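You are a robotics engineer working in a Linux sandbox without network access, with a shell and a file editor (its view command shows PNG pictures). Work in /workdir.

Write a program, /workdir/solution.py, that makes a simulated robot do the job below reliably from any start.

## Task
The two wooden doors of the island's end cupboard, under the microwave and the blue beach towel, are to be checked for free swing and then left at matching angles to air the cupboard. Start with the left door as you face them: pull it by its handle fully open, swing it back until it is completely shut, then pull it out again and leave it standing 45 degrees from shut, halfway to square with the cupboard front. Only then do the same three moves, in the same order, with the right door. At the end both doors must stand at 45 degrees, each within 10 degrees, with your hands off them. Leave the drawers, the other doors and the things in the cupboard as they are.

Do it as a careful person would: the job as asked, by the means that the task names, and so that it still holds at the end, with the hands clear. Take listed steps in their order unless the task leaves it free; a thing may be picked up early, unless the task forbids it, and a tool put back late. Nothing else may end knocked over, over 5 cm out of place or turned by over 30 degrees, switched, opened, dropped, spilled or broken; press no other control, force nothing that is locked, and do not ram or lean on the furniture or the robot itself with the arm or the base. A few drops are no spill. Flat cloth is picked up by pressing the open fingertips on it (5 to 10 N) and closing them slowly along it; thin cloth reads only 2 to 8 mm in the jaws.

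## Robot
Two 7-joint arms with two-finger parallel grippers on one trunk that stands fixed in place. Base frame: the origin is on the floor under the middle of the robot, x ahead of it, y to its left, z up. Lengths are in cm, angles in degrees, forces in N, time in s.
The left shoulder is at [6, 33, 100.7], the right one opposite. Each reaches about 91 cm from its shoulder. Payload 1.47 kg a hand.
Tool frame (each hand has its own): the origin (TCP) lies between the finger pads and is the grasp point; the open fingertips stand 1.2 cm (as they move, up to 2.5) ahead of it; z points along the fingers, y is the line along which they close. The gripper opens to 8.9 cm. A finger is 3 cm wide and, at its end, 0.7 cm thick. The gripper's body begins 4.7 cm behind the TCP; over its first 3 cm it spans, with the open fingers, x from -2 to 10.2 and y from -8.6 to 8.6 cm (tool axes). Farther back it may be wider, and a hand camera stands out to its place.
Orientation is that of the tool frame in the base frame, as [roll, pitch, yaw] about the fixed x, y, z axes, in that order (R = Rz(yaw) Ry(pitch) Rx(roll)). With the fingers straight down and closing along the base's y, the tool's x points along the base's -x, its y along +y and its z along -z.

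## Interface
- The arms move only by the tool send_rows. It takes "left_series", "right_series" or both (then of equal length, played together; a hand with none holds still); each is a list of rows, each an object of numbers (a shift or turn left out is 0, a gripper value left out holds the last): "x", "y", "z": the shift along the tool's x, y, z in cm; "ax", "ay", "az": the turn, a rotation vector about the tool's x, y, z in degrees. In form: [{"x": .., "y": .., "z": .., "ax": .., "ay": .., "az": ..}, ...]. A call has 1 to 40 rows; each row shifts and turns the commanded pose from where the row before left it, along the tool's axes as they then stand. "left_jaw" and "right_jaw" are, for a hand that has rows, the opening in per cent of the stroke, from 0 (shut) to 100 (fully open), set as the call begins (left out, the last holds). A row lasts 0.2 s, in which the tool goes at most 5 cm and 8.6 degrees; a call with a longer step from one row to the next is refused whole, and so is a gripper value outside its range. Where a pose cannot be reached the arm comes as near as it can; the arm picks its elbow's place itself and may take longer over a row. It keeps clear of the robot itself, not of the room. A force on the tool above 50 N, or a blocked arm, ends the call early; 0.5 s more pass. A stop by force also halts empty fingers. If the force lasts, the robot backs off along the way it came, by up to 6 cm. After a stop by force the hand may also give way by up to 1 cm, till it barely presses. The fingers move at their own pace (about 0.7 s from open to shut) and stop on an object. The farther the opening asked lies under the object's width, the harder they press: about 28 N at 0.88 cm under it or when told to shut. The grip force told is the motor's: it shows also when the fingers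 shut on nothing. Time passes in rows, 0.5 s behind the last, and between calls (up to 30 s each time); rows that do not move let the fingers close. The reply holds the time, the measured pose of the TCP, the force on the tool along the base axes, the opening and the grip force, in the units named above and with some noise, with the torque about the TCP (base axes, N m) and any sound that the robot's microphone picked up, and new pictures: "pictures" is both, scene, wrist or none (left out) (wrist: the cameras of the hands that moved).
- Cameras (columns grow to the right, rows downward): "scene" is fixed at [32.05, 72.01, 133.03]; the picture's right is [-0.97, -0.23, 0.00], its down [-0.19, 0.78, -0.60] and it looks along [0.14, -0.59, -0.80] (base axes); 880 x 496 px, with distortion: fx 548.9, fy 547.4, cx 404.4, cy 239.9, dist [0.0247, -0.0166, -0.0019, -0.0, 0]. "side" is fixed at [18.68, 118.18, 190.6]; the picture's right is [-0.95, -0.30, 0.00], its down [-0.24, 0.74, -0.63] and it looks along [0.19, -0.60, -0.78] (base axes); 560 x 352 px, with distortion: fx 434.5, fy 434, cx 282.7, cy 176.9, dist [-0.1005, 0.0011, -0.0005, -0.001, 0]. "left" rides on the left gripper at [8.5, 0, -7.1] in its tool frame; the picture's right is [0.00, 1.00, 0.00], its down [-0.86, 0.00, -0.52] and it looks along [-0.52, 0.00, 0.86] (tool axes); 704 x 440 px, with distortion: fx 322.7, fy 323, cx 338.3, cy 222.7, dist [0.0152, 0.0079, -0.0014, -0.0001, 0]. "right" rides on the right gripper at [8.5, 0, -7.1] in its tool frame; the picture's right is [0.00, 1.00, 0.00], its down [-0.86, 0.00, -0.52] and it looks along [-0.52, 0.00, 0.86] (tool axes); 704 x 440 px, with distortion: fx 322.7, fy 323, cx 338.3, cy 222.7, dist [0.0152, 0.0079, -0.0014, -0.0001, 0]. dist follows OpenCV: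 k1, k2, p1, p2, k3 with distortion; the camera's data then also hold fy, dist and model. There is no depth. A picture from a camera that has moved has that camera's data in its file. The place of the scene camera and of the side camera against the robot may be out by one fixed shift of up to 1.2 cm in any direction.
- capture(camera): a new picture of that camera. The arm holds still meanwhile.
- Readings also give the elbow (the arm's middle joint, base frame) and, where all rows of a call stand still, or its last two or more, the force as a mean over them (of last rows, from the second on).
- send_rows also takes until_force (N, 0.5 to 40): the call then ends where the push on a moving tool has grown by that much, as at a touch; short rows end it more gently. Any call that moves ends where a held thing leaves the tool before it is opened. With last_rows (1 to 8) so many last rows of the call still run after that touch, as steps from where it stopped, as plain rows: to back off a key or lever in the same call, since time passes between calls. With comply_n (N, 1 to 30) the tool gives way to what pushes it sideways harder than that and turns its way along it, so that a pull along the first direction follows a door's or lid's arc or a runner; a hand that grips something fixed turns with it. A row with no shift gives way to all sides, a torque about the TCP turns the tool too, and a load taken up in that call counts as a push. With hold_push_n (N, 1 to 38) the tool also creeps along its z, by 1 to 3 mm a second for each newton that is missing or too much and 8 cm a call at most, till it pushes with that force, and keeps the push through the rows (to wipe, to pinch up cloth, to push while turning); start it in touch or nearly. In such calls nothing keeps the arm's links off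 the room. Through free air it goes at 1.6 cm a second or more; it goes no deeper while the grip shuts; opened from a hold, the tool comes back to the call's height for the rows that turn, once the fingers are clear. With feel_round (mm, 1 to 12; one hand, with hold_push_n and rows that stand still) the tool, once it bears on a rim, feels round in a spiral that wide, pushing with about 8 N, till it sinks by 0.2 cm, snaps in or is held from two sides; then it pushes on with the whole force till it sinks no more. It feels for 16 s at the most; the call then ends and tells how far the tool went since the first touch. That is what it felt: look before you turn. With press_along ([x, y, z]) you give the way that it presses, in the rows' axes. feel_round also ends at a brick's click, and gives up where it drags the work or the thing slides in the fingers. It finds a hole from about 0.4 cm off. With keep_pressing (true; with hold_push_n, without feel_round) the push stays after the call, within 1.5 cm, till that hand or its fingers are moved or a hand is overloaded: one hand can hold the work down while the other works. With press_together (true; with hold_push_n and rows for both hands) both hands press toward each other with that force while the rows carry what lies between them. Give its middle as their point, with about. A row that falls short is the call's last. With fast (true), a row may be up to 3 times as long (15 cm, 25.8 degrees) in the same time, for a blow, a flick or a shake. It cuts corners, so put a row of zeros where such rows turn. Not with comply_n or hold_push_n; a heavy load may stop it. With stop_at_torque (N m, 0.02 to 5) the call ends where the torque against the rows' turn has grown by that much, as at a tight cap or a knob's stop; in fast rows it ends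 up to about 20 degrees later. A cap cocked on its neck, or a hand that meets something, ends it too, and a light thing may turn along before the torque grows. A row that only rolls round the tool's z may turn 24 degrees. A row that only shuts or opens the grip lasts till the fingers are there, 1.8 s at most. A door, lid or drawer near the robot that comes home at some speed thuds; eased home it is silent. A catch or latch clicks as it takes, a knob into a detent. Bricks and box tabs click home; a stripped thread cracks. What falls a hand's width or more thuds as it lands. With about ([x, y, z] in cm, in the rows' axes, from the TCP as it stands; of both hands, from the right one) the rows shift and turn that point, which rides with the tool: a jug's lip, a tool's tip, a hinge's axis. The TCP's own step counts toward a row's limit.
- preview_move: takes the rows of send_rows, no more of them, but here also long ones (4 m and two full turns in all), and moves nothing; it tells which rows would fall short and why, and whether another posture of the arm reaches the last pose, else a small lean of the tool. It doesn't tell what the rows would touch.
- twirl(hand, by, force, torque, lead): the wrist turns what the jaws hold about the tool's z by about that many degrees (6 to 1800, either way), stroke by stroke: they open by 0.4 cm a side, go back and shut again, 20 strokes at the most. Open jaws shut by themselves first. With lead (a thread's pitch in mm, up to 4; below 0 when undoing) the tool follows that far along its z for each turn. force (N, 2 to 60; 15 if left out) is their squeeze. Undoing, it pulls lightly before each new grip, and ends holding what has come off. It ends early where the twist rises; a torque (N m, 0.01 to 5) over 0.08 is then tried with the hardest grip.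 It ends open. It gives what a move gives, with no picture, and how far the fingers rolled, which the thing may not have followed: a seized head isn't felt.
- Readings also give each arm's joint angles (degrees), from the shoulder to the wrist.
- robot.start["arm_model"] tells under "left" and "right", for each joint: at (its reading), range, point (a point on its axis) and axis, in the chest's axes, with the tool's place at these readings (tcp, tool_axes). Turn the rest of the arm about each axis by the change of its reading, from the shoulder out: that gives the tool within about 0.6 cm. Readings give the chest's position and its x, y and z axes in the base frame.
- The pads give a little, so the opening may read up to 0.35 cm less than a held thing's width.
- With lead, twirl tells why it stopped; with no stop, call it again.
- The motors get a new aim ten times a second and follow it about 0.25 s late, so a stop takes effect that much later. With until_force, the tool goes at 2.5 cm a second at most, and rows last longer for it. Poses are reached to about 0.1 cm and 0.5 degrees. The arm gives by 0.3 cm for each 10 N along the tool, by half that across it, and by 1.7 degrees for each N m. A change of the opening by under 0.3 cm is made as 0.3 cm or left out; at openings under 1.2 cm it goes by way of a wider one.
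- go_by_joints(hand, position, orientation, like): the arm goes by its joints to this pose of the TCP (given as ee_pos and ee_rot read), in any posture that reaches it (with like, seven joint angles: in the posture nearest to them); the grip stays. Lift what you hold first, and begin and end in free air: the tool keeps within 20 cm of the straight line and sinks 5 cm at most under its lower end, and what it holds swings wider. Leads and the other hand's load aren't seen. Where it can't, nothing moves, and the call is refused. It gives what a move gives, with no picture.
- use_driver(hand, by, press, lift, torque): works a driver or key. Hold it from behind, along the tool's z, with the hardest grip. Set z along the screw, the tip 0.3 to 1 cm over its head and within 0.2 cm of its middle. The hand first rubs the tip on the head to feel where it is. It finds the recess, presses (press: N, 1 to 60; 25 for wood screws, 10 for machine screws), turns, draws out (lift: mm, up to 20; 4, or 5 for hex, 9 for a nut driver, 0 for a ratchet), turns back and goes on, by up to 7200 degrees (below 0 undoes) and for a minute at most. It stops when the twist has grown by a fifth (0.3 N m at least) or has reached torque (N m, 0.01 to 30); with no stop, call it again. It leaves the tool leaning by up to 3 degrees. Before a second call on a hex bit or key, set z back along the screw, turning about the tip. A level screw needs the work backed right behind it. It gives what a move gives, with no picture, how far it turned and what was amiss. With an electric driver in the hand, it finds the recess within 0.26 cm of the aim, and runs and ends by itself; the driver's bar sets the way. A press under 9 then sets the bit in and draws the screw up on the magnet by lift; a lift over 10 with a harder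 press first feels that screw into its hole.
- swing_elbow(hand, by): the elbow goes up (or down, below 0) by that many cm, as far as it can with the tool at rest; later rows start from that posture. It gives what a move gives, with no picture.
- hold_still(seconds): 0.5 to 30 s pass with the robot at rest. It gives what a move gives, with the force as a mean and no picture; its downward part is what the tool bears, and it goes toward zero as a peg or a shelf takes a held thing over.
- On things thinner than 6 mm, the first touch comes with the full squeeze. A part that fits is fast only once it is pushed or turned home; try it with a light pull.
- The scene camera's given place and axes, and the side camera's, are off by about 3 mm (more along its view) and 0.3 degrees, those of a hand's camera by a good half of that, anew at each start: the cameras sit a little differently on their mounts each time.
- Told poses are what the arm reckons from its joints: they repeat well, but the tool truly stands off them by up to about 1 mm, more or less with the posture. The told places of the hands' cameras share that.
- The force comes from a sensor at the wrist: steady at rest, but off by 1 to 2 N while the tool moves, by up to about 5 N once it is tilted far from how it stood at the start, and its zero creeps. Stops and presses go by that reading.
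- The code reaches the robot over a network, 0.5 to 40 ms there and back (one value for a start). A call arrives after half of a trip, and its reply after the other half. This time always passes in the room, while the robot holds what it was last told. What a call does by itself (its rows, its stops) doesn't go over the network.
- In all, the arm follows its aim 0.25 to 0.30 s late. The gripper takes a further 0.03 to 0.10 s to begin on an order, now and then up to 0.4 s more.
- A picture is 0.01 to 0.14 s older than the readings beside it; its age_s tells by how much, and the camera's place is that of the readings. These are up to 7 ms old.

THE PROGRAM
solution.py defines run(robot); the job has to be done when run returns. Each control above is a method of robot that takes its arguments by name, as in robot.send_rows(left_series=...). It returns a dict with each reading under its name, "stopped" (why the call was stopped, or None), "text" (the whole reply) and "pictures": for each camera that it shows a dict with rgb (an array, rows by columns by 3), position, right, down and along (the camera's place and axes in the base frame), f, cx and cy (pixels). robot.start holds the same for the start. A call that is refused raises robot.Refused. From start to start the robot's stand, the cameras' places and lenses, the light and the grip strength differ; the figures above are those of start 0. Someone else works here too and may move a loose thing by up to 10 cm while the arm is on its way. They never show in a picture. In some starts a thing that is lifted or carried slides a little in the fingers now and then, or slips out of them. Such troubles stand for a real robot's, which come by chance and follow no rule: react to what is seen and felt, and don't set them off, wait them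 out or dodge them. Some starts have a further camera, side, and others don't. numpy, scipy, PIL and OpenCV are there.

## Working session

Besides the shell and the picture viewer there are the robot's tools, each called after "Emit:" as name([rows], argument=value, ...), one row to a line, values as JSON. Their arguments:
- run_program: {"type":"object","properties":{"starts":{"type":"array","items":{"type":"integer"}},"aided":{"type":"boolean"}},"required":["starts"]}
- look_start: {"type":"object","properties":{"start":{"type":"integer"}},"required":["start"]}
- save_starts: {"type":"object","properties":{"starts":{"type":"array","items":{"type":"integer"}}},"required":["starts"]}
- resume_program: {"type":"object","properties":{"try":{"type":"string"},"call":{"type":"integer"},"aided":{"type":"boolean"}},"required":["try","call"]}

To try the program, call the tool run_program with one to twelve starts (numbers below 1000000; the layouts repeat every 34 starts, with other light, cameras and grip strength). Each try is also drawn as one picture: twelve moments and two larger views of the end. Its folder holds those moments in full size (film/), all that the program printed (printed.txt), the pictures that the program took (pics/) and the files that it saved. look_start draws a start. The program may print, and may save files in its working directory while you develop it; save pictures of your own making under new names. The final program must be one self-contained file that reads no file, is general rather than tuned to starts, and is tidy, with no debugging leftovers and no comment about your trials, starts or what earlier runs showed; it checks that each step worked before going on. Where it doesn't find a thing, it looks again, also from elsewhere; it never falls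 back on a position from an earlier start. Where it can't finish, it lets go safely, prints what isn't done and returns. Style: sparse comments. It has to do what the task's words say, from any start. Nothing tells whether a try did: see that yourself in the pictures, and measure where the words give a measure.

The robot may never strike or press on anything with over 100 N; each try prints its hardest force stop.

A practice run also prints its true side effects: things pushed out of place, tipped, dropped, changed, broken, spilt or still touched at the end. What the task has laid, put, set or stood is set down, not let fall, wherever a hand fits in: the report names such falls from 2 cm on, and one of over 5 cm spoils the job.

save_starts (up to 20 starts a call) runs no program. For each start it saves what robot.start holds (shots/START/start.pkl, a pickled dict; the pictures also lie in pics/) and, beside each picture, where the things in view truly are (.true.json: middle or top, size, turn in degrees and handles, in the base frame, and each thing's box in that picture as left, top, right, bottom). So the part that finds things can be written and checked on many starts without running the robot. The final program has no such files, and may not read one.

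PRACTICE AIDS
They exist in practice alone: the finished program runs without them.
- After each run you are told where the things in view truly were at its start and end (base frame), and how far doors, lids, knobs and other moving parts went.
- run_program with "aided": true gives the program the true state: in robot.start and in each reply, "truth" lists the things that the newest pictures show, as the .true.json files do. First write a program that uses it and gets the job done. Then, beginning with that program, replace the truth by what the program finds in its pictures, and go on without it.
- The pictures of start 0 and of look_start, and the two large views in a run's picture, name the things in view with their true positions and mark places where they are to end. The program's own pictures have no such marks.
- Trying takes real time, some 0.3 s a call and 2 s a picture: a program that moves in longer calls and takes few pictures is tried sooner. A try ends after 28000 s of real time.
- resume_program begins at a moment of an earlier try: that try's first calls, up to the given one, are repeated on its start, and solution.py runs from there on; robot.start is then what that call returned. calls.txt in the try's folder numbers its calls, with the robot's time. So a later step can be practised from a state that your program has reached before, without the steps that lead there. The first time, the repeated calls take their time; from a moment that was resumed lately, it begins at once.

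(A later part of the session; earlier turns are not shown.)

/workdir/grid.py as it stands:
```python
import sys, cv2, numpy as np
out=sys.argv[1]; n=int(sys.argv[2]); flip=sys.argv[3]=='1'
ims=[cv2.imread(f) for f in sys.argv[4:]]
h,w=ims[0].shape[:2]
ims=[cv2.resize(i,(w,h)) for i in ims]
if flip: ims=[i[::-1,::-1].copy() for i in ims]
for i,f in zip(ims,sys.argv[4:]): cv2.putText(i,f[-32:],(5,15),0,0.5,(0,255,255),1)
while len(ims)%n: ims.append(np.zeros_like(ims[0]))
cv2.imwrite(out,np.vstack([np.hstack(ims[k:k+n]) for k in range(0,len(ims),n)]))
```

Emit:
run_program(starts=[0,1,2,3,5,12,19,22], aided=true)

```text
start 0: the program ran to its end; ended at 20 s after 11 calls; force stops 0; side effects: none; picture: runs/012_start0/film.png
truly, at the start (base frame, cm): end cupboard left door middle [80.9, 28.3, 38.9], turned to 0.0 degrees (shut 0.0, open 100.0); end cupboard right door middle [80.9, -13.9, 48.7], turned to 0.0 degrees (shut 0.0, open 100.0); microwave door middle [67.0, -13.0, 107.5], turned to 6.0 degrees (shut 0.0, open 100.0); glass turntable plate middle [92.4, -13.8, 98.0], turned -90.0 degrees
truly, at the end (base frame, cm): end cupboard left door middle [80.9, 28.3, 38.9], turned to 0.0 degrees (shut 0.0, open 100.0); end cupboard right door middle [80.9, -13.9, 48.7], turned to 0.0 degrees (shut 0.0, open 100.0); microwave door middle [67.0, -13.0, 107.5], turned to 6.0 degrees (shut 0.0, open 100.0)
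truly, parts that move: end cupboard left door turns from 0 (shut) to 100 (open) degrees: 0 at the start, 0 to 0 on the way, 0 at the end; end cupboard right door turns from 0 (shut) to 100 (open) degrees: 0 at the start, 0 to 0 on the way, 0 at the end; microwave door turns from 0 (shut) to 100 (open) degrees: 6 at the start, 6 to 6 on the way, 6 at the end
      T [('rd left door', 0.0), ('d right door', 0.0), ('crowave door', 6.0)]
 left t=2.0 p=[39.97, 42.03, 74.0] r=[-180.0, 0.0, 180.0] F=[-0.3, -0.2, 0.0] T=[0.06, -0.05, 0.02] gap=8.87 gf=0.0 q=[-63.9, 13.0, 44.0, 152.3, -26.7, 20.3, -175.5] elb=[13.79, 40.61, 128.38] stop=None
      T [('rd left door', 0.0), ('d right door', 0.0), ('crowave door', 6.0)]
 right t=4.8 p=[39.95, -41.95, 73.97] r=[179.8, 0.0, 180.0] F=[-0.2, -0.3, -0.3] T=[0.04, -0.01, 0.0] gap=8.87 gf=0.2 q=[-67.6, 14.1, 47.2, 152.1, -29.6, 20.8, -173.3] elb=[13.59, -41.31, 128.3] stop=None
      T [('rd left door', 0.0), ('d right door', 0.0)]
go left t=8.9 p=[46.06, 41.99, 67.99] r=[-179.9, 54.9, 150.1] F=[0.1, 0.5, 0.0] T=[-0.03, 0.02, -0.07] gap=8.87 gf=0.1 q=[-48.8, 35.6, 15.4, 141.2, 113.3, 45.1, 0.4] elb=[21.0, 48.0, 121.6] stop=None
      T [('rd left door', 0.0), ('d right door', 0.0)]
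      T [('rd left door', 0.0), ('d right door', 0.0)]
go right t=13.1 p=[46.0, -41.97, 68.0] r=[-179.8, 55.1, -149.9] F=[0.0, 0.0, -0.1] T=[0.0, -0.01, 0.0] gap=8.87 gf=0.0 q=[-48.6, 35.6, 15.1, 141.4, 113.5, 45.6, 0.1] elb=[21.0, -48.0, 121.6] stop=None
      T [('rd left door', 0.0), ('d right door', 0.0)]
      T [('rd left door', 0.0), ('d right door', 0.0)]
 left t=14.7 p=[51.94, 30.09, 66.03] r=[-179.8, 55.2, 158.3] F=[-0.1, 0.5, -0.1] T=[-0.02, -0.01, -0.07] gap=8.87 gf=0.1 q=[-32.7, 42.7, 22.4, 137.6, 151.6, 45.3, -14.8] elb=[26.8, 43.99, 118.91] stop=None
      T [('rd left door', 0.0), ('d right door', 0.0)]
 left t=16.1 p=[55.01, 19.89, 65.98] r=[179.7, 55.2, 147.7] F=[0.1, 0.6, 0.2] T=[-0.01, 0.04, -0.09] gap=8.87 gf=0.0 q=[-22.8, 47.3, 26.7, 128.5, 155.0, 38.9, -17.8] elb=[29.68, 40.38, 117.11] stop=None
      T [('rd left door', 0.0), ('d right door', 0.0)]
 right t=18.3 p=[54.0, -21.85, 66.01] r=[179.6, 54.9, -150.3] F=[-0.2, 0.3, 0.4] T=[-0.02, 0.02, -0.02] gap=8.87 gf=0.0 q=[-24.3, 45.7, 25.6, 131.4, 154.5, 40.6, -16.5] elb=[29.09, -40.9, 117.81] stop=None
      T [('rd left door', 0.0), ('d right door', 0.0), ('crowave door', 6.0)]
jaw left t=19.7 p=[54.98, 19.91, 65.98] r=[179.8, 55.1, 147.8] F=[0.0, 0.6, 0.3] T=[-0.02, 0.05, -0.09] gap=0.0 gf=22.5 q=[-22.8, 47.3, 26.7, 128.5, 155.0, 38.9, -17.7] elb=[29.68, 40.38, 117.11] stop=None
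      T [('rd left door', 0.0), ('d right door', 0.0), ('crowave door', 6.0)]
      T [('rd left door', 0.0), ('d right door', 0.0), ('crowave door', 6.0)]

start 1: the program ran to its end; ended at 19 s after 11 calls; force stops 0; side effects: none; picture: runs/012_start1/film.png
truly, at the start (base frame, cm): end cupboard left door middle [75.9, 23.3, 38.9], turned to 0.0 degrees (shut 0.0, open 100.0); end cupboard right door middle [75.9, -18.9, 48.7], turned to 0.0 degrees (shut 0.0, open 100.0); microwave door middle [62.0, -18.0, 107.5], turned to 6.0 degrees (shut 0.0, open 100.0); end left drawer middle [93.8, 23.4, 75.2], slid to 0.0 (shut 0.0, open 42.0); turntable drive middle [87.4, -18.8, 96.8], turned to 0.0 degrees (shut 0.0, open 360.0); glass turntable plate middle [87.4, -18.8, 98.0], turned -90.0 degrees; door release button middle [63.8, -50.2, 97.5], slid to -0.0 (shut 0.0, open 0.6); beach towel middle [89.3, 5.2, 87.8], its own corners [[70.9, 63.7, 87.1], [70.9, -29.0, 55.2], [104.8, -45.6, 83.6], [136.6, 39.6, 91.8]], 70% lying open; stop key middle [63.8, -47.9, 101.8], slid to -0.0 (shut 0.0, open 0.1); ten seconds key middle [63.8, -47.9, 103.3], slid to -0.0 (shut 0.0, open 0.1); number seven key middle [63.8, -48.0, 104.4], slid to -0.0 (shut 0.0, open 0.1)
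truly, at the end (base frame, cm): end cupboard left door middle [75.9, 23.3, 38.9], turned to 0.0 degrees (shut 0.0, open 100.0); end cupboard right door middle [75.9, -18.9, 48.7], turned to 0.0 degrees (shut 0.0, open 100.0); end left drawer middle [93.8, 23.4, 75.2], slid to 0.0 (shut 0.0, open 42.0); microwave door middle [62.0, -18.0, 107.5], turned to 6.0 degrees (shut 0.0, open 100.0); door release button middle [63.8, -50.2, 97.5], slid to -0.0 (shut 0.0, open 0.6); beach towel middle [89.3, 5.2, 87.8], its own corners [[70.9, 63.7, 87.1], [70.9, -29.0, 55.2], [104.8, -45.6, 83.6], [136.6, 39.6, 91.8]], 70% lying open
truly, parts that move: end cupboard left door turns from 0 (shut) to 100 (open) degrees: 0 at the start, 0 to 0 on the way, 0 at the end; end cupboard right door turns from 0 (shut) to 100 (open) degrees: 0 at the start, 0 to 0 on the way, 0 at the end; microwave door turns from 0 (shut) to 100 (open) degrees: 6 at the start, 6 to 6 on the way, 6 at the end; end left drawer slides from 0 (shut) to 420 (open) mm: 0 at the start, 0 to 0 on the way, 0 at the end; turntable drive turns from 0 (shut) to 360 (open) degrees: 0 at the start, 0 to 0 on the way, 0 at the end; door release button slides from 0 (shut) to 6 (open) mm: -0 at the start, -0 to -0 on the way, -0 at the end; stop key slides from 0 (shut) to 1 (open) mm: -0 at the start, -0 to -0 on the way, -0 at the end; ten seconds key slides from 0 (shut) to 1 (open) mm: -0 at the start, -0 to -0 on the way, -0 at the end
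-41.99, 73.99] r=[179.8, 0.0, 179.9] F=[0.0, 0.0, 0.0] T=[0.0, 0.0, 0.0] gap=8.88 gf=0.0 q=[-63.9, 13.1, 44.0, 152.2, -26.4, 20.3, -175.6] elb=[13.81, -40.69, 128.37] stop=None
      T [('rd left door', 0.0), ('d right door', 0.0), ('lease button', -0.0)]
go left t=8.9 p=[46.0, 42.01, 68.0] r=[-179.9, 54.9, 150.0] F=[-0.9, -0.4, 0.6] T=[0.07, -0.03, 0.1] gap=8.88 gf=0.0 q=[-48.8, 35.6, 15.3, 141.3, 113.1, 45.2, 0.4] elb=[20.99, 47.98, 121.59] stop=None
      T [('rd left door', 0.0), ('d right door', 0.0), ('lease button', -0.0)]
      T [('rd left door', 0.0), ('d right door', 0.0), ('lease button', -0.0)]
go right t=13.1 p=[46.0, -41.98, 68.01] r=[179.7, 55.1, -150.1] F=[0.3, -0.1, 0.8] T=[-0.04, 0.12, 0.03] gap=8.88 gf=0.1 q=[-49.4, 35.7, 15.7, 141.2, 112.8, 45.1, 0.5] elb=[20.91, -48.2, 121.52] stop=None
      T [('rd left door', 0.0), ('d right door', 0.0), ('lease button', -0.0)]
      T [('rd left door', 0.0), ('d right door', 0.0), ('lease button', -0.0)]
 left t=14.6 p=[52.05, 29.97, 65.97] r=[-179.7, 55.2, 158.5] F=[-1.1, -0.1, 0.7] T=[0.05, -0.01, 0.06] gap=8.88 gf=0.1 q=[-32.5, 42.9, 22.5, 137.4, 152.0, 45.4, -14.9] elb=[26.91, 43.88, 118.9] stop=None
      T [('rd left door', 0.0), ('d right door', 0.0), ('lease button', -0.0)]
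 left t=16.0 p=[54.89, 20.02, 66.0] r=[179.8, 55.1, 147.6] F=[-1.5, 0.0, 0.8] T=[0.05, -0.04, 0.1] gap=8.88 gf=0.0 q=[-22.9, 47.1, 26.6, 128.7, 154.6, 38.9, -17.5] elb=[29.6, 40.38, 117.21] stop=None
      T [('rd left door', 0.0), ('d right door', 0.0), ('lease button', -0.0)]
 right t=18.1 p=[54.07, -22.06, 65.92] r=[-180.0, 55.1, -150.3] F=[0.2, 0.0, 0.5] T=[-0.03, 0.08, 0.01] gap=8.88 gf=0.2 q=[-24.7, 46.0, 25.7, 131.3, 154.7, 40.8, -17.1] elb=[29.11, -41.08, 117.7] stop=None
      T [('rd left door', 0.0), ('d right door', 0.0), ('crowave door', 6.0), ('lease button', -0.0), ('beach towel', ([89.3, 5.2, 87.8], [[70.9, 63.7, 87.1], [70.9, -29.0, 55.2]]))]
jaw left t=19.5 p=[54.92, 20.02, 66.01] r=[179.8, 55.1, 147.7] F=[-1.2, 0.2, 0.5] T=[0.01, -0.05, 0.06] gap=0.0 gf=22.2 q=[-22.8, 47.1, 26.6, 128.7, 154.6, 38.9, -17.4] elb=[29.6, 40.38, 117.21] stop=None
      T [('rd left door', 0.0), ('d right door', 0.0), ('crowave door', 6.0), ('lease button', -0.0), ('beach towel', ([89.3, 5.2, 87.8], [[70.9, 63.7, 87.1], [70.9, -29.0, 55.2]]))]
      T [('rd left door', 0.0), ('d right door', 0.0), ('crowave door', 6.0), ('lease button', -0.0), ('beach towel', ([89.3, 5.2, 87.8], [[70.9, 63.7, 87.1], [70.9, -29.0, 55.2]]))]

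start 2: the program ran to its end; ended at 18 s after 11 calls; force stops 0; side effects: none; picture: runs/012_start2/film.png
truly, at the start (base frame, cm): end cupboard left door middle [80.9, 23.3, 38.9], turned to 0.0 degrees (shut 0.0, open 100.0); end cupboard right door middle [80.9, -18.9, 48.7], turned to 0.0 degrees (shut 0.0, open 100.0); microwave door middle [67.0, -18.0, 107.5], turned to 6.0 degrees (shut 0.0, open 100.0); end left drawer middle [98.8, 23.4, 75.2], slid to 0.0 (shut 0.0, open 42.0)
truly, at the end (base frame, cm): end cupboard left door middle [80.9, 23.3, 38.9], turned to 0.0 degrees (shut 0.0, open 100.0); end cupboard right door middle [80.9, -18.9, 48.7], turned to 0.0 degrees (shut 0.0, open 100.0); microwave door middle [67.0, -18.0, 107.5], turned to 6.0 degrees (shut 0.0, open 100.0); door release button middle [68.8, -50.2, 97.5], slid to -0.0 (shut 0.0, open 0.6); end left drawer middle [98.8, 23.4, 75.2], slid to 0.0 (shut 0.0, open 42.0)
truly, parts that move: end cupboard left door turns from 0 (shut) to 100 (open) degrees: 0 at the start, 0 to 0 on the way, 0 at the end; end cupboard right door turns from 0 (shut) to 100 (open) degrees: 0 at the start, 0 to 0 on the way, 0 at the end; microwave door turns from 0 (shut) to 100 (open) degrees: 6 at the start, 6 to 6 on the way, 6 at the end; end left drawer slides from 0 (shut) to 420 (open) mm: 0 at the start, 0 to 0 on the way, 0 at the end; door release button slides from 0 (shut) to 6 (open) mm: -0 at the start, -0 to -0 on the way, -0 at the end
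      T [('rd left door', 0.0), ('d right door', 0.0), ('crowave door', 6.0)]
 left t=2.0 p=[39.96, 41.95, 73.92] r=[-179.9, 0.0, 179.8] F=[0.2, 0.0, -0.5] T=[0.0, 0.02, 0.01] gap=8.87 gf=0.0 q=[46.0, 17.2, -54.0, 151.2, 38.1, 23.0, 137.3] elb=[17.09, 27.59, 127.8] stop=None
      T [('rd left door', 0.0), ('d right door', 0.0), ('crowave door', 6.0)]
 right t=4.1 p=[39.95, -41.89, 73.98] r=[180.0, 0.1, -179.8] F=[0.0, 0.5, 0.2] T=[-0.06, -0.01, -0.01] gap=8.87 gf=0.1 q=[-61.7, 12.5, 42.1, 152.5, -25.3, 19.8, -176.5] elb=[13.89, -40.31, 128.5] stop=None
      T [('rd left door', 0.0), ('d right door', 0.0)]
go left t=7.5 p=[46.0, 42.04, 68.02] r=[-179.9, 54.7, 150.1] F=[0.7, -2.6, -1.7] T=[0.01, -0.2, 0.24] gap=8.87 gf=0.0 q=[-48.7, 35.4, 15.3, 141.3, 113.1, 45.0, 0.7] elb=[21.01, 47.9, 121.71] stop=None
      T [('rd left door', 0.0), ('d right door', 0.0)]
      T [('rd left door', 0.0), ('d right door', 0.0)]
go right t=11.7 p=[45.98, -42.02, 68.0] r=[179.8, 55.1, -150.4] F=[0.2, 0.4, 0.4] T=[-0.2, 0.07, -0.06] gap=8.87 gf=0.1 q=[-49.0, 35.6, 15.3, 141.3, 113.3, 45.4, 0.3] elb=[21.0, -48.1, 121.61] stop=None
      T [('rd left door', 0.0), ('d right door', 0.0)]
      T [('rd left door', 0.0), ('d right door', 0.0)]
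 left t=13.3 p=[52.06, 30.02, 66.04] r=[180.0, 55.5, 158.3] F=[0.6, -2.4, -1.7] T=[0.03, -0.22, 0.25] gap=8.87 gf=0.0 q=[-32.5, 42.9, 22.4, 137.6, 152.0, 45.8, -15.1] elb=[26.9, 43.9, 118.9] stop=None
      T [('rd left door', 0.0), ('d right door', 0.0)]
 left t=14.7 p=[54.94, 20.03, 65.97] r=[179.9, 54.8, 147.7] F=[0.6, -2.2, -1.9] T=[-0.03, -0.2, 0.21] gap=8.87 gf=0.1 q=[-22.7, 47.1, 26.6, 128.4, 154.6, 38.3, -17.2] elb=[29.61, 40.31, 117.22] stop=None
      T [('rd left door', 0.0), ('d right door', 0.0), ('lease button', -0.0)]
 right t=16.8 p=[53.97, -21.95, 65.96] r=[179.9, 54.8, -150.1] F=[-0.5, 0.6, -0.1] T=[-0.2, 0.0, -0.12] gap=8.87 gf=0.1 q=[-24.3, 45.7, 25.5, 131.4, 154.8, 40.6, -16.9] elb=[29.1, -40.91, 117.81] stop=None
      T [('rd left door', 0.0), ('d right door', 0.0), ('crowave door', 6.0), ('lease button', -0.0)]
jaw left t=18.2 p=[54.95, 19.96, 66.0] r=[180.0, 54.8, 147.7] F=[0.7, -2.3, -1.5] T=[0.0, -0.17, 0.2] gap=0.0 gf=21.7 q=[-22.7, 47.0, 26.6, 128.4, 154.6, 38.3, -17.2] elb=[29.61, 40.31, 117.22] stop=None
      T [('rd left door', 0.0), ('d right door', 0.0), ('crowave door', 6.0), ('lease button', -0.0)]
      T [('rd left door', 0.0), ('d right door', 0.0), ('crowave door', 6.0), ('lease button', -0.0)]

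start 3: the program ran to its end; ended at 20 s after 11 calls; force stops 0; side effects: none; picture: runs/012_start3/film.png
truly, at the start (base frame, cm): end cupboard left door middle [80.9, 28.3, 38.9], turned to 0.0 degrees (shut 0.0, open 100.0); end cupboard right door middle [80.9, -13.9, 48.7], turned to 0.0 degrees (shut 0.0, open 100.0); microwave door middle [67.0, -13.0, 107.5], turned to 6.0 degrees (shut 0.0, open 100.0)
truly, at the end (base frame, cm): end cupboard left door middle [80.9, 28.3, 38.9], turned to 0.0 degrees (shut 0.0, open 100.0); end cupboard right door middle [80.9, -13.9, 48.7], turned to 0.0 degrees (shut 0.0, open 100.0); door release button middle [68.8, -45.2, 97.5], slid to -0.0 (shut 0.0, open 0.6); microwave door middle [67.0, -13.0, 107.5], turned to 6.0 degrees (shut 0.0, open 100.0)
truly, parts that move: end cupboard left door turns from 0 (shut) to 100 (open) degrees: 0 at the start, 0 to 0 on the way, 0 at the end; end cupboard right door turns from 0 (shut) to 100 (open) degrees: 0 at the start, 0 to 0 on the way, 0 at the end; microwave door turns from 0 (shut) to 100 (open) degrees: 6 at the start, 6 to 6 on the way, 6 at the end; door release button slides from 0 (shut) to 6 (open) mm: -0 at the start, -0 to -0 on the way, -0 at the end
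d left door', 0.0), ('d right door', 0.0), ('crowave door', 6.0)]
 left t=2.2 p=[40.09, 42.0, 73.91] r=[-179.9, -0.1, 179.9] F=[-0.2, -0.3, -0.4] T=[0.05, -0.02, 0.01] gap=8.88 gf=0.0 q=[100.3, -19.8, -122.5, 150.4, -42.7, 24.8, -163.9] elb=[12.59, 44.6, 127.29] stop=None
      T [('rd left door', 0.0), ('d right door', 0.0), ('crowave door', 6.0)]
 right t=4.6 p=[40.03, -41.92, 74.02] r=[179.9, 0.1, -179.9] F=[0.0, -0.1, 0.0] T=[0.04, 0.0, 0.02] gap=8.88 gf=0.0 q=[-61.5, 12.6, 42.0, 152.3, -25.0, 19.9, -176.6] elb=[13.9, -40.3, 128.39] stop=None
      T [('rd left door', 0.0), ('d right door', 0.0)]
go left t=8.6 p=[46.02, 42.0, 68.04] r=[179.9, 55.0, 150.0] F=[-0.5, 0.3, -0.5] T=[-0.07, -0.08, 0.0] gap=8.88 gf=0.0 q=[-48.7, 35.5, 15.2, 141.3, 113.2, 45.3, 0.4] elb=[21.0, 47.99, 121.59] stop=None
      T [('rd left door', 0.0), ('d right door', 0.0)]
      T [('rd left door', 0.0), ('d right door', 0.0)]
go right t=12.8 p=[45.99, -41.99, 67.99] r=[179.8, 55.1, -150.2] F=[0.2, 0.8, -0.6] T=[-0.06, -0.01, -0.06] gap=8.88 gf=0.0 q=[-49.0, 35.6, 15.3, 141.3, 113.1, 45.4, 0.4] elb=[21.0, -48.1, 121.59] stop=None
      T [('rd left door', 0.0), ('d right door', 0.0)]
      T [('rd left door', 0.0), ('d right door', 0.0)]
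 left t=14.4 p=[51.94, 29.95, 65.93] r=[-179.7, 55.1, 158.0] F=[-0.2, 0.0, -0.4] T=[-0.04, -0.05, 0.0] gap=8.88 gf=0.0 q=[-32.4, 42.9, 22.3, 137.4, 151.3, 45.1, -14.7] elb=[26.89, 43.89, 118.91] stop=None
      T [('rd left door', 0.0), ('d right door', 0.0)]
 left t=16.0 p=[55.05, 20.01, 65.98] r=[180.0, 54.9, 148.5] F=[-0.3, 0.3, -0.2] T=[-0.06, -0.03, -0.03] gap=8.88 gf=0.0 q=[-22.7, 47.1, 26.7, 128.4, 155.5, 38.5, -17.6] elb=[29.72, 40.29, 117.18] stop=None
      T [('rd left door', 0.0), ('d right door', 0.0), ('lease button', -0.0)]
 right t=18.2 p=[53.94, -22.09, 65.95] r=[-179.9, 55.0, -149.9] F=[0.9, 0.8, -0.6] T=[-0.05, 0.04, -0.01] gap=8.88 gf=0.0 q=[-24.5, 45.7, 25.5, 131.6, 154.4, 40.9, -16.9] elb=[29.01, -41.0, 117.8] stop=None
      T [('rd left door', 0.0), ('d right door', 0.0), ('lease button', -0.0), ('crowave door', 6.0)]
jaw left t=19.6 p=[55.05, 20.01, 65.98] r=[180.0, 54.9, 148.1] F=[-0.4, 0.1, -0.1] T=[-0.03, -0.02, 0.01] gap=0.0 gf=19.3 q=[-22.7, 47.2, 26.6, 128.3, 155.0, 38.4, -17.4] elb=[29.7, 40.4, 117.21] stop=None
      T [('rd left door', 0.0), ('d right door', 0.0), ('lease button', -0.0), ('crowave door', 6.0)]
      T [('rd left door', 0.0), ('d right door', 0.0), ('lease button', -0.0), ('crowave door', 6.0)]

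start 5: the program ran to its end; ended at 18 s after 11 calls; force stops 0; side effects: none; picture: runs/012_start5/film.png
truly, at the start (base frame, cm): end cupboard left door middle [75.9, 18.3, 38.9], turned to 0.0 degrees (shut 0.0, open 100.0); end cupboard right door middle [75.9, -23.9, 48.7], turned to 0.0 degrees (shut 0.0, open 100.0); microwave door middle [62.0, -23.0, 107.5], turned to 6.0 degrees (shut 0.0, open 100.0); door release button middle [63.8, -55.2, 97.5], slid to -0.0 (shut 0.0, open 0.6); stop key middle [63.8, -52.9, 101.8], slid to -0.0 (shut 0.0, open 0.1)
truly, at the end (base frame, cm): end cupboard left door middle [75.9, 18.3, 38.9], turned to 0.0 degrees (shut 0.0, open 100.0); end cupboard right door middle [75.9, -23.9, 48.7], turned to 0.0 degrees (shut 0.0, open 100.0); end left drawer middle [93.8, 18.4, 75.2], slid to 0.0 (shut 0.0, open 42.0); microwave door middle [62.0, -23.0, 107.5], turned to 6.0 degrees (shut 0.0, open 100.0)
truly, parts that move: end cupboard left door turns from 0 (shut) to 100 (open) degrees: 0 at the start, 0 to 0 on the way, 0 at the end; end cupboard right door turns from 0 (shut) to 100 (open) degrees: 0 at the start, 0 to 0 on the way, 0 at the end; microwave door turns from 0 (shut) to 100 (open) degrees: 6 at the start, 6 to 6 on the way, 6 at the end; door release button slides from 0 (shut) to 6 (open) mm: -0 at the start, -0 to -0 on the way, -0 at the end; stop key slides from 0 (shut) to 1 (open) mm: -0 at the start, -0 to -0 on the way, -0 at the end; ten seconds key slides from 0 (shut) to 1 (open) mm: -0 at the start, -0 to -0 on the way, -0 at the end; start key slides from 0 (shut) to 1 (open) mm: -0 at the start, -0 to -0 on the way, -0 at the end; number zero key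 slides from 0 (shut) to 1 (open) mm: -0 at the start, -0 to -0 on the way, -0 at the end
0.0, 41.92, 74.02] r=[179.9, -0.2, -179.8] F=[0.1, -0.7, 0.2] T=[0.08, 0.02, 0.0] gap=8.88 gf=0.0 q=[-11.4, 8.7, -3.0, 153.2, 1.1, 18.2, 164.8] elb=[15.42, 35.21, 128.91] stop=None
      T [('rd left door', 0.0), ('d right door', 0.0), ('crowave door', 6.0), ('lease button', -0.0)]
 right t=3.7 p=[40.02, -41.98, 74.07] r=[179.9, 0.0, -179.9] F=[0.1, -0.1, 0.0] T=[-0.01, 0.02, 0.0] gap=8.88 gf=0.0 q=[-71.4, 15.2, 50.5, 151.6, -32.6, 21.8, -171.2] elb=[13.3, -42.02, 128.08] stop=None
      T [('rd left door', 0.0), ('d right door', 0.0), ('lease button', -0.0)]
go left t=7.7 p=[46.03, 42.03, 67.98] r=[-179.7, 54.9, 150.3] F=[-0.4, -0.4, 0.1] T=[0.04, -0.02, 0.08] gap=8.88 gf=0.0 q=[-48.4, 35.5, 15.0, 141.2, 113.1, 45.3, 0.8] elb=[21.09, 47.9, 121.59] stop=None
      T [('rd left door', 0.0), ('d right door', 0.0), ('lease button', -0.0)]
      T [('rd left door', 0.0), ('d right door', 0.0), ('lease button', -0.0)]
go right t=11.8 p=[46.01, -42.06, 68.04] r=[179.9, 55.1, -150.1] F=[0.9, 0.4, 1.4] T=[-0.1, 0.12, -0.02] gap=8.88 gf=0.1 q=[-48.9, 35.6, 15.3, 141.2, 112.9, 45.4, 0.5] elb=[21.0, -48.0, 121.61] stop=None
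      T [('rd left door', 0.0), ('d right door', 0.0), ('lease button', -0.0)]
      T [('rd left door', 0.0), ('d right door', 0.0), ('lease button', -0.0)]
 left t=13.3 p=[52.01, 30.08, 65.96] r=[179.7, 55.4, 157.8] F=[-0.3, -0.1, 0.3] T=[0.01, 0.02, 0.03] gap=8.88 gf=0.1 q=[-32.3, 42.8, 22.1, 137.6, 151.8, 45.8, -15.1] elb=[26.91, 43.89, 118.89] stop=None
      T [('rd left door', 0.0), ('d right door', 0.0), ('lease button', -0.0)]
 left t=14.7 p=[55.01, 19.93, 65.95] r=[179.7, 54.6, 147.8] F=[-0.2, 0.4, -0.2] T=[-0.03, -0.02, -0.01] gap=8.88 gf=0.1 q=[-22.6, 47.2, 26.7, 128.2, 155.4, 38.1, -17.8] elb=[29.7, 40.31, 117.2] stop=None
      T [('rd left door', 0.0), ('d right door', 0.0), ('lease button', -0.0)]
 right t=16.8 p=[54.06, -21.99, 65.99] r=[-179.9, 55.0, -149.8] F=[0.8, 0.4, 1.1] T=[-0.08, 0.11, -0.02] gap=8.88 gf=0.0 q=[-24.6, 45.8, 25.7, 131.4, 154.5, 40.7, -17.0] elb=[29.0, -40.99, 117.81] stop=None
      T [('rd left door', 0.0), ('d right door', 0.0), ('crowave door', 6.0)]
jaw left t=18.2 p=[54.97, 19.96, 65.97] r=[179.8, 54.6, 147.8] F=[-0.1, 0.2, 0.1] T=[-0.01, 0.01, -0.01] gap=0.0 gf=22.2 q=[-22.7, 47.1, 26.7, 128.3, 155.3, 38.1, -17.7] elb=[29.7, 40.31, 117.2] stop=None
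      T [('rd left door', 0.0), ('d right door', 0.0), ('crowave door', 6.0)]
      T [('rd left door', 0.0), ('d right door', 0.0), ('crowave door', 6.0)]

start 12: the program ran to its end; ended at 21 s after 11 calls; force stops 0; side effects: none; picture: runs/012_start12/film.png
truly, at the start (base frame, cm): end cupboard left door middle [80.9, 28.3, 38.9], turned to 0.0 degrees (shut 0.0, open 100.0); end cupboard right door middle [80.9, -13.8, 48.7], turned to 0.0 degrees (shut 0.0, open 100.0); microwave door middle [67.0, -13.0, 107.5], turned to 6.0 degrees (shut 0.0, open 100.0)
truly, at the end (base frame, cm): end cupboard left door middle [80.9, 28.3, 38.9], turned to 0.0 degrees (shut 0.0, open 100.0); end cupboard right door middle [80.9, -13.8, 48.7], turned to 0.0 degrees (shut 0.0, open 100.0); microwave door middle [67.0, -13.0, 107.5], turned to 6.0 degrees (shut 0.0, open 100.0)
truly, parts that move: end cupboard left door turns from 0 (shut) to 100 (open) degrees: 0 at the start, 0 to 0 on the way, 0 at the end; end cupboard right door turns from 0 (shut) to 100 (open) degrees: 0 at the start, 0 to 0 on the way, 0 at the end; microwave door turns from 0 (shut) to 100 (open) degrees: 6 at the start, 6 to 6 on the way, 6 at the end
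      T [('rd left door', 0.0), ('d right door', 0.0), ('crowave door', 6.0)]
 left t=2.0 p=[40.01, 41.95, 74.02] r=[179.9, 0.0, 180.0] F=[-0.1, 0.2, 0.0] T=[-0.03, -0.03, 0.0] gap=8.87 gf=0.1 q=[-19.4, 8.7, 4.3, 153.3, -2.5, 18.0, 167.2] elb=[15.2, 35.81, 128.89] stop=None
      T [('rd left door', 0.0), ('d right door', 0.0), ('crowave door', 6.0)]
 right t=4.4 p=[39.98, -42.03, 74.12] r=[180.0, 0.0, 180.0] F=[-0.2, -0.6, 0.2] T=[0.06, -0.03, -0.01] gap=8.87 gf=0.1 q=[-63.1, 12.5, 43.4, 152.4, -25.2, 20.3, -176.5] elb=[13.82, -40.31, 128.5] stop=None
      T [('rd left door', 0.0), ('d right door', 0.0)]
go left t=8.5 p=[46.02, 42.07, 68.01] r=[179.7, 55.1, 149.8] F=[1.6, 0.4, -2.0] T=[-0.17, -0.07, -0.14] gap=8.87 gf=0.2 q=[-48.3, 35.5, 14.7, 141.3, 113.2, 45.7, 0.3] elb=[21.11, 47.9, 121.59] stop=None
      T [('rd left door', 0.0), ('d right door', 0.0)]
      T [('rd left door', 0.0), ('d right door', 0.0)]
go right t=12.7 p=[45.99, -42.01, 67.96] r=[179.9, 55.0, -150.1] F=[-0.3, 0.1, 0.2] T=[-0.01, 0.0, -0.02] gap=8.87 gf=0.1 q=[-48.7, 35.6, 15.2, 141.2, 113.2, 45.3, 0.4] elb=[21.01, -48.0, 121.59] stop=None
      T [('rd left door', 0.0), ('d right door', 0.0)]
      T [('rd left door', 0.0), ('d right door', 0.0)]
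 left t=14.4 p=[51.99, 29.91, 65.95] r=[-179.5, 55.1, 158.3] F=[1.2, -0.2, -2.2] T=[-0.09, -0.12, -0.04] gap=8.87 gf=0.0 q=[-32.9, 43.0, 22.9, 137.3, 151.6, 44.9, -15.0] elb=[26.81, 44.11, 118.81] stop=None
      T [('rd left door', 0.0), ('d right door', 0.0)]
 left t=16.6 p=[55.06, 20.13, 66.03] r=[180.0, 55.0, 148.4] F=[1.7, 0.7, -2.0] T=[-0.19, -0.05, -0.17] gap=8.87 gf=0.0 q=[-23.1, 47.2, 26.8, 128.5, 155.2, 38.6, -17.6] elb=[29.59, 40.51, 117.19] stop=None
      T [('rd left door', 0.0), ('d right door', 0.0)]
 right t=18.9 p=[54.04, -22.01, 65.96] r=[180.0, 54.9, -150.0] F=[-0.4, -0.5, 0.0] T=[0.03, -0.04, 0.02] gap=8.87 gf=0.0 q=[-24.5, 45.8, 25.6, 131.4, 154.6, 40.6, -16.9] elb=[29.09, -41.02, 117.8] stop=None
      T [('rd left door', 0.0), ('d right door', 0.0), ('crowave door', 6.0)]
jaw left t=21.1 p=[55.05, 20.11, 66.03] r=[180.0, 55.0, 148.1] F=[1.8, 0.1, -2.2] T=[-0.16, -0.07, -0.13] gap=0.0 gf=18.2 q=[-23.1, 47.2, 26.8, 128.4, 154.7, 38.5, -17.4] elb=[29.59, 40.51, 117.19] stop=None
      T [('rd left door', 0.0), ('d right door', 0.0), ('crowave door', 6.0)]
      T [('rd left door', 0.0), ('d right door', 0.0), ('crowave door', 6.0)]

start 19: the program ran to its end; ended at 20 s after 11 calls; force stops 0; side effects: none; picture: runs/012_start19/film.png
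truly, at the start (base frame, cm): end cupboard left door middle [80.9, 23.3, 38.9], turned to 0.0 degrees (shut 0.0, open 100.0); end cupboard right door middle [80.9, -18.9, 48.7], turned to 0.0 degrees (shut 0.0, open 100.0); end left drawer middle [98.8, 23.4, 75.2], slid to 0.0 (shut 0.0, open 42.0); microwave door middle [67.0, -18.0, 107.5], turned to 6.0 degrees (shut 0.0, open 100.0)
truly, at the end (base frame, cm): end cupboard left door middle [80.9, 23.3, 38.9], turned to 0.0 degrees (shut 0.0, open 100.0); end cupboard right door middle [80.9, -18.9, 48.7], turned to 0.0 degrees (shut 0.0, open 100.0); microwave door middle [67.0, -18.0, 107.5], turned to 6.0 degrees (shut 0.0, open 100.0); end left drawer middle [98.8, 23.4, 75.2], slid to 0.0 (shut 0.0, open 42.0)
truly, parts that move: end cupboard left door turns from 0 (shut) to 100 (open) degrees: 0 at the start, 0 to 0 on the way, 0 at the end; end cupboard right door turns from 0 (shut) to 100 (open) degrees: 0 at the start, 0 to 0 on the way, 0 at the end; end left drawer slides from 0 (shut) to 420 (open) mm: 0 at the start, 0 to 0 on the way, 0 at the end; microwave door turns from 0 (shut) to 100 (open) degrees: 6 at the start, 6 to 6 on the way, 6 at the end
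      T [('rd left door', 0.0), ('d right door', 0.0), ('crowave door', 6.0)]
 left t=3.0 p=[39.99, 42.11, 73.93] r=[180.0, 0.0, 179.9] F=[-0.1, 0.3, -0.4] T=[-0.04, -0.01, 0.01] gap=8.88 gf=0.0 q=[-84.9, 23.0, 61.9, 149.8, -48.6, 27.4, -159.9] elb=[11.79, 46.31, 126.69] stop=None
      T [('rd left door', 0.0), ('d right door', 0.0), ('crowave door', 6.0)]
 right t=5.2 p=[40.0, -42.0, 74.04] r=[179.9, 0.0, -179.9] F=[0.3, -0.3, -0.1] T=[0.05, 0.06, 0.0] gap=8.88 gf=0.1 q=[-62.8, 12.6, 43.0, 152.4, -25.3, 20.1, -176.6] elb=[13.8, -40.39, 128.5] stop=None
      T [('rd left door', 0.0), ('d right door', 0.0)]
go left t=9.1 p=[46.01, 42.04, 67.94] r=[-179.8, 55.1, 150.4] F=[-1.7, -0.9, -0.3] T=[0.05, -0.21, 0.26] gap=8.88 gf=0.1 q=[-49.0, 35.8, 15.3, 141.2, 113.2, 45.3, 0.4] elb=[21.01, 48.11, 121.49] stop=None
      T [('rd left door', 0.0), ('d right door', 0.0)]
      T [('rd left door', 0.0), ('d right door', 0.0)]
go right t=13.3 p=[46.02, -41.96, 68.01] r=[179.9, 54.9, -150.1] F=[-0.3, -0.6, -0.3] T=[0.09, -0.04, 0.05] gap=8.88 gf=0.1 q=[-48.6, 35.5, 15.2, 141.3, 113.3, 45.2, 0.5] elb=[21.01, -47.89, 121.6] stop=None
      T [('rd left door', 0.0), ('d right door', 0.0)]
      T [('rd left door', 0.0), ('d right door', 0.0)]
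 left t=14.9 p=[52.04, 30.02, 66.02] r=[-180.0, 55.0, 158.1] F=[-1.6, -1.4, -0.3] T=[0.09, -0.2, 0.27] gap=8.88 gf=0.0 q=[-32.4, 42.6, 22.5, 137.4, 152.0, 44.9, -14.9] elb=[26.82, 43.8, 118.99] stop=None
      T [('rd left door', 0.0), ('d right door', 0.0)]
 left t=16.3 p=[54.96, 19.98, 65.99] r=[-179.9, 55.0, 148.0] F=[-1.2, -1.1, -0.6] T=[0.04, -0.19, 0.24] gap=8.88 gf=0.0 q=[-23.1, 47.2, 26.9, 128.5, 154.7, 38.4, -17.5] elb=[29.6, 40.51, 117.2] stop=None
      T [('rd left door', 0.0), ('d right door', 0.0)]
 right t=18.5 p=[54.02, -22.02, 65.98] r=[-179.9, 54.9, -149.9] F=[-0.7, -0.3, 0.0] T=[0.05, -0.06, -0.01] gap=8.88 gf=0.0 q=[-24.4, 45.7, 25.5, 131.3, 154.6, 40.5, -16.9] elb=[29.1, -41.01, 117.78] stop=None
      T [('rd left door', 0.0), ('d right door', 0.0), ('crowave door', 6.0)]
jaw left t=19.9 p=[54.94, 19.97, 65.99] r=[-179.8, 54.9, 148.0] F=[-1.1, -1.1, -0.4] T=[0.05, -0.16, 0.24] gap=0.0 gf=18.8 q=[-23.1, 47.2, 26.9, 128.5, 154.7, 38.4, -17.5] elb=[29.6, 40.51, 117.2] stop=None
      T [('rd left door', 0.0), ('d right door', 0.0), ('crowave door', 6.0)]
      T [('rd left door', 0.0), ('d right door', 0.0), ('crowave door', 6.0)]

start 22: the program ran to its end; ended at 23 s after 11 calls; force stops 0; side effects: none; picture: runs/012_start22/film.png
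truly, at the start (base frame, cm): end cupboard left door middle [80.9, 23.3, 38.9], turned to 0.0 degrees (shut 0.0, open 100.0); end cupboard right door middle [80.9, -18.9, 48.7], turned to 0.0 degrees (shut 0.0, open 100.0); microwave door middle [67.0, -18.0, 107.5], turned to 6.0 degrees (shut 0.0, open 100.0); turntable drive middle [92.4, -18.8, 96.8], turned to 0.0 degrees (shut 0.0, open 360.0); glass turntable plate middle [92.4, -18.8, 98.0], turned -90.0 degrees; beach towel middle [94.3, 5.2, 87.8], its own corners [[75.9, 63.7, 87.1], [75.9, -29.0, 55.2], [109.8, -45.6, 83.6], [141.6, 39.6, 91.8]], 70% lying open; end left drawer middle [98.8, 23.4, 75.2], slid to 0.0 (shut 0.0, open 42.0); microwave middle [93.1, -23.6, 106.7], turned -90.0 degrees
truly, at the end (base frame, cm): end cupboard left door middle [80.9, 23.3, 38.9], turned to 0.0 degrees (shut 0.0, open 100.0); end cupboard right door middle [80.9, -18.9, 48.7], turned to 0.0 degrees (shut 0.0, open 100.0); microwave door middle [67.0, -18.0, 107.5], turned to 6.0 degrees (shut 0.0, open 100.0); door release button middle [68.8, -50.2, 97.5], slid to -0.0 (shut 0.0, open 0.6); end left drawer middle [98.8, 23.4, 75.2], slid to 0.0 (shut 0.0, open 42.0)
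truly, parts that move: end cupboard left door turns from 0 (shut) to 100 (open) degrees: 0 at the start, 0 to 0 on the way, 0 at the end; end cupboard right door turns from 0 (shut) to 100 (open) degrees: 0 at the start, 0 to 0 on the way, 0 at the end; microwave door turns from 0 (shut) to 100 (open) degrees: 6 at the start, 6 to 6 on the way, 6 at the end; turntable drive turns from 0 (shut) to 360 (open) degrees: 0 at the start, 0 to 0 on the way, 0 at the end; end left drawer slides from 0 (shut) to 420 (open) mm: 0 at the start, 0 to 0 on the way, 0 at the end; door release button slides from 0 (shut) to 6 (open) mm: -0 at the start, -0 to -0 on the way, -0 at the end
 t=3.5 p=[40.0, 41.97, 74.0] r=[-179.8, 0.1, 179.8] F=[-0.2, -0.1, 0.0] T=[0.02, -0.03, 0.01] gap=8.88 gf=0.1 q=[-96.9, 39.5, 73.1, 147.5, -66.8, 41.3, -148.2] elb=[8.61, 53.3, 122.3] stop=None
      T [('rd left door', 0.0), ('d right door', 0.0), ('crowave door', 6.0), ('beach towel', ([94.3, 5.2, 87.8], [[75.9, 63.7, 87.1], [75.9, -29.0, 55.2]]))]
 right t=7.2 p=[40.0, -41.83, 73.96] r=[180.0, 0.0, 180.0] F=[-0.2, -0.2, -0.1] T=[0.03, -0.03, 0.0] gap=8.88 gf=0.0 q=[-61.6, 12.6, 42.2, 152.4, -25.3, 20.0, -176.1] elb=[13.91, -40.29, 128.38] stop=None
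      T [('rd left door', 0.0), ('d right door', 0.0)]
go left t=11.6 p=[46.02, 42.01, 67.99] r=[-179.8, 54.8, 150.0] F=[0.3, 0.3, -0.5] T=[-0.06, -0.03, -0.04] gap=8.88 gf=0.1 q=[-48.7, 35.6, 15.2, 141.1, 112.9, 45.1, 0.8] elb=[21.0, 48.02, 121.6] stop=None
      T [('rd left door', 0.0), ('d right door', 0.0)]
      T [('rd left door', 0.0), ('d right door', 0.0)]
go right t=16.6 p=[46.0, -42.03, 67.98] r=[-180.0, 55.0, -150.1] F=[1.2, 0.4, -0.5] T=[-0.01, 0.04, 0.03] gap=8.88 gf=0.0 q=[-48.7, 35.6, 15.2, 141.3, 113.3, 45.3, 0.3] elb=[20.99, -48.0, 121.61] stop=None
      T [('rd left door', 0.0), ('d right door', 0.0)]
      T [('rd left door', 0.0), ('d right door', 0.0)]
 left t=18.2 p=[52.05, 30.05, 65.97] r=[-179.9, 55.3, 158.3] F=[0.0, 0.4, -0.4] T=[-0.03, -0.05, -0.04] gap=8.88 gf=0.0 q=[-32.5, 42.8, 22.4, 137.4, 151.9, 45.4, -14.9] elb=[26.9, 43.9, 118.91] stop=None
      T [('rd left door', 0.0), ('d right door', 0.0)]
 left t=19.6 p=[55.06, 19.91, 66.04] r=[179.8, 55.1, 147.7] F=[0.3, 0.5, -0.4] T=[-0.04, -0.04, -0.06] gap=8.88 gf=0.1 q=[-22.9, 47.2, 26.9, 128.4, 154.8, 38.6, -17.6] elb=[29.7, 40.41, 117.2] stop=None
      T [('rd left door', 0.0), ('d right door', 0.0), ('lease button', -0.0)]
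 right t=21.7 p=[53.95, -21.98, 66.04] r=[-179.9, 54.9, -150.0] F=[1.0, 0.3, -0.7] T=[0.02, -0.02, 0.03] gap=8.88 gf=0.2 q=[-24.4, 45.6, 25.6, 131.6, 154.8, 40.8, -17.0] elb=[29.0, -40.9, 117.8] stop=None
      T [('rd left door', 0.0), ('d right door', 0.0), ('crowave door', 6.0), ('lease button', -0.0)]
jaw left t=23.1 p=[54.99, 19.94, 66.03] r=[179.9, 55.1, 147.7] F=[0.3, 0.5, -0.2] T=[-0.04, 0.0, -0.05] gap=0.0 gf=22.9 q=[-23.0, 47.2, 26.8, 128.5, 154.7, 38.6, -17.6] elb=[29.59, 40.5, 117.18] stop=None
      T [('rd left door', 0.0), ('d right door', 0.0), ('crowave door', 6.0), ('lease button', -0.0)]
      T [('rd left door', 0.0), ('d right door', 0.0), ('crowave door', 6.0), ('lease button', -0.0)]
```

```bash
cd /workdir; ls runs/012_start0/pics | tr '\n' ' '; F=""; for s in 0 5 12 19; do F="$F $(ls runs/012_start$s/pics/*_left.png runs/012_start$s/pics/*_right.png | grep -v '/000_' | sort)"; done; python grid.py view/a.png 5 1 $F; python -c "
import cv2; i=cv2.imread('view/a.png'); cv2.imwrite('view/a.png',cv2.resize(i,None,fx=.62,fy=.62,interpolation=cv2.INTER_AREA))"
```

```text
000_left.json 000_left.png 000_right.json 000_right.png 000_scene.json 000_scene.png 000_side.json 000_side.png 005_left.json 005_left.png 007_right.json 007_right.png 008_left.json 008_left.png 010_left.json 010_left.png 011_right.json 011_right.png 014_scene.json 014_scene.png 
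```

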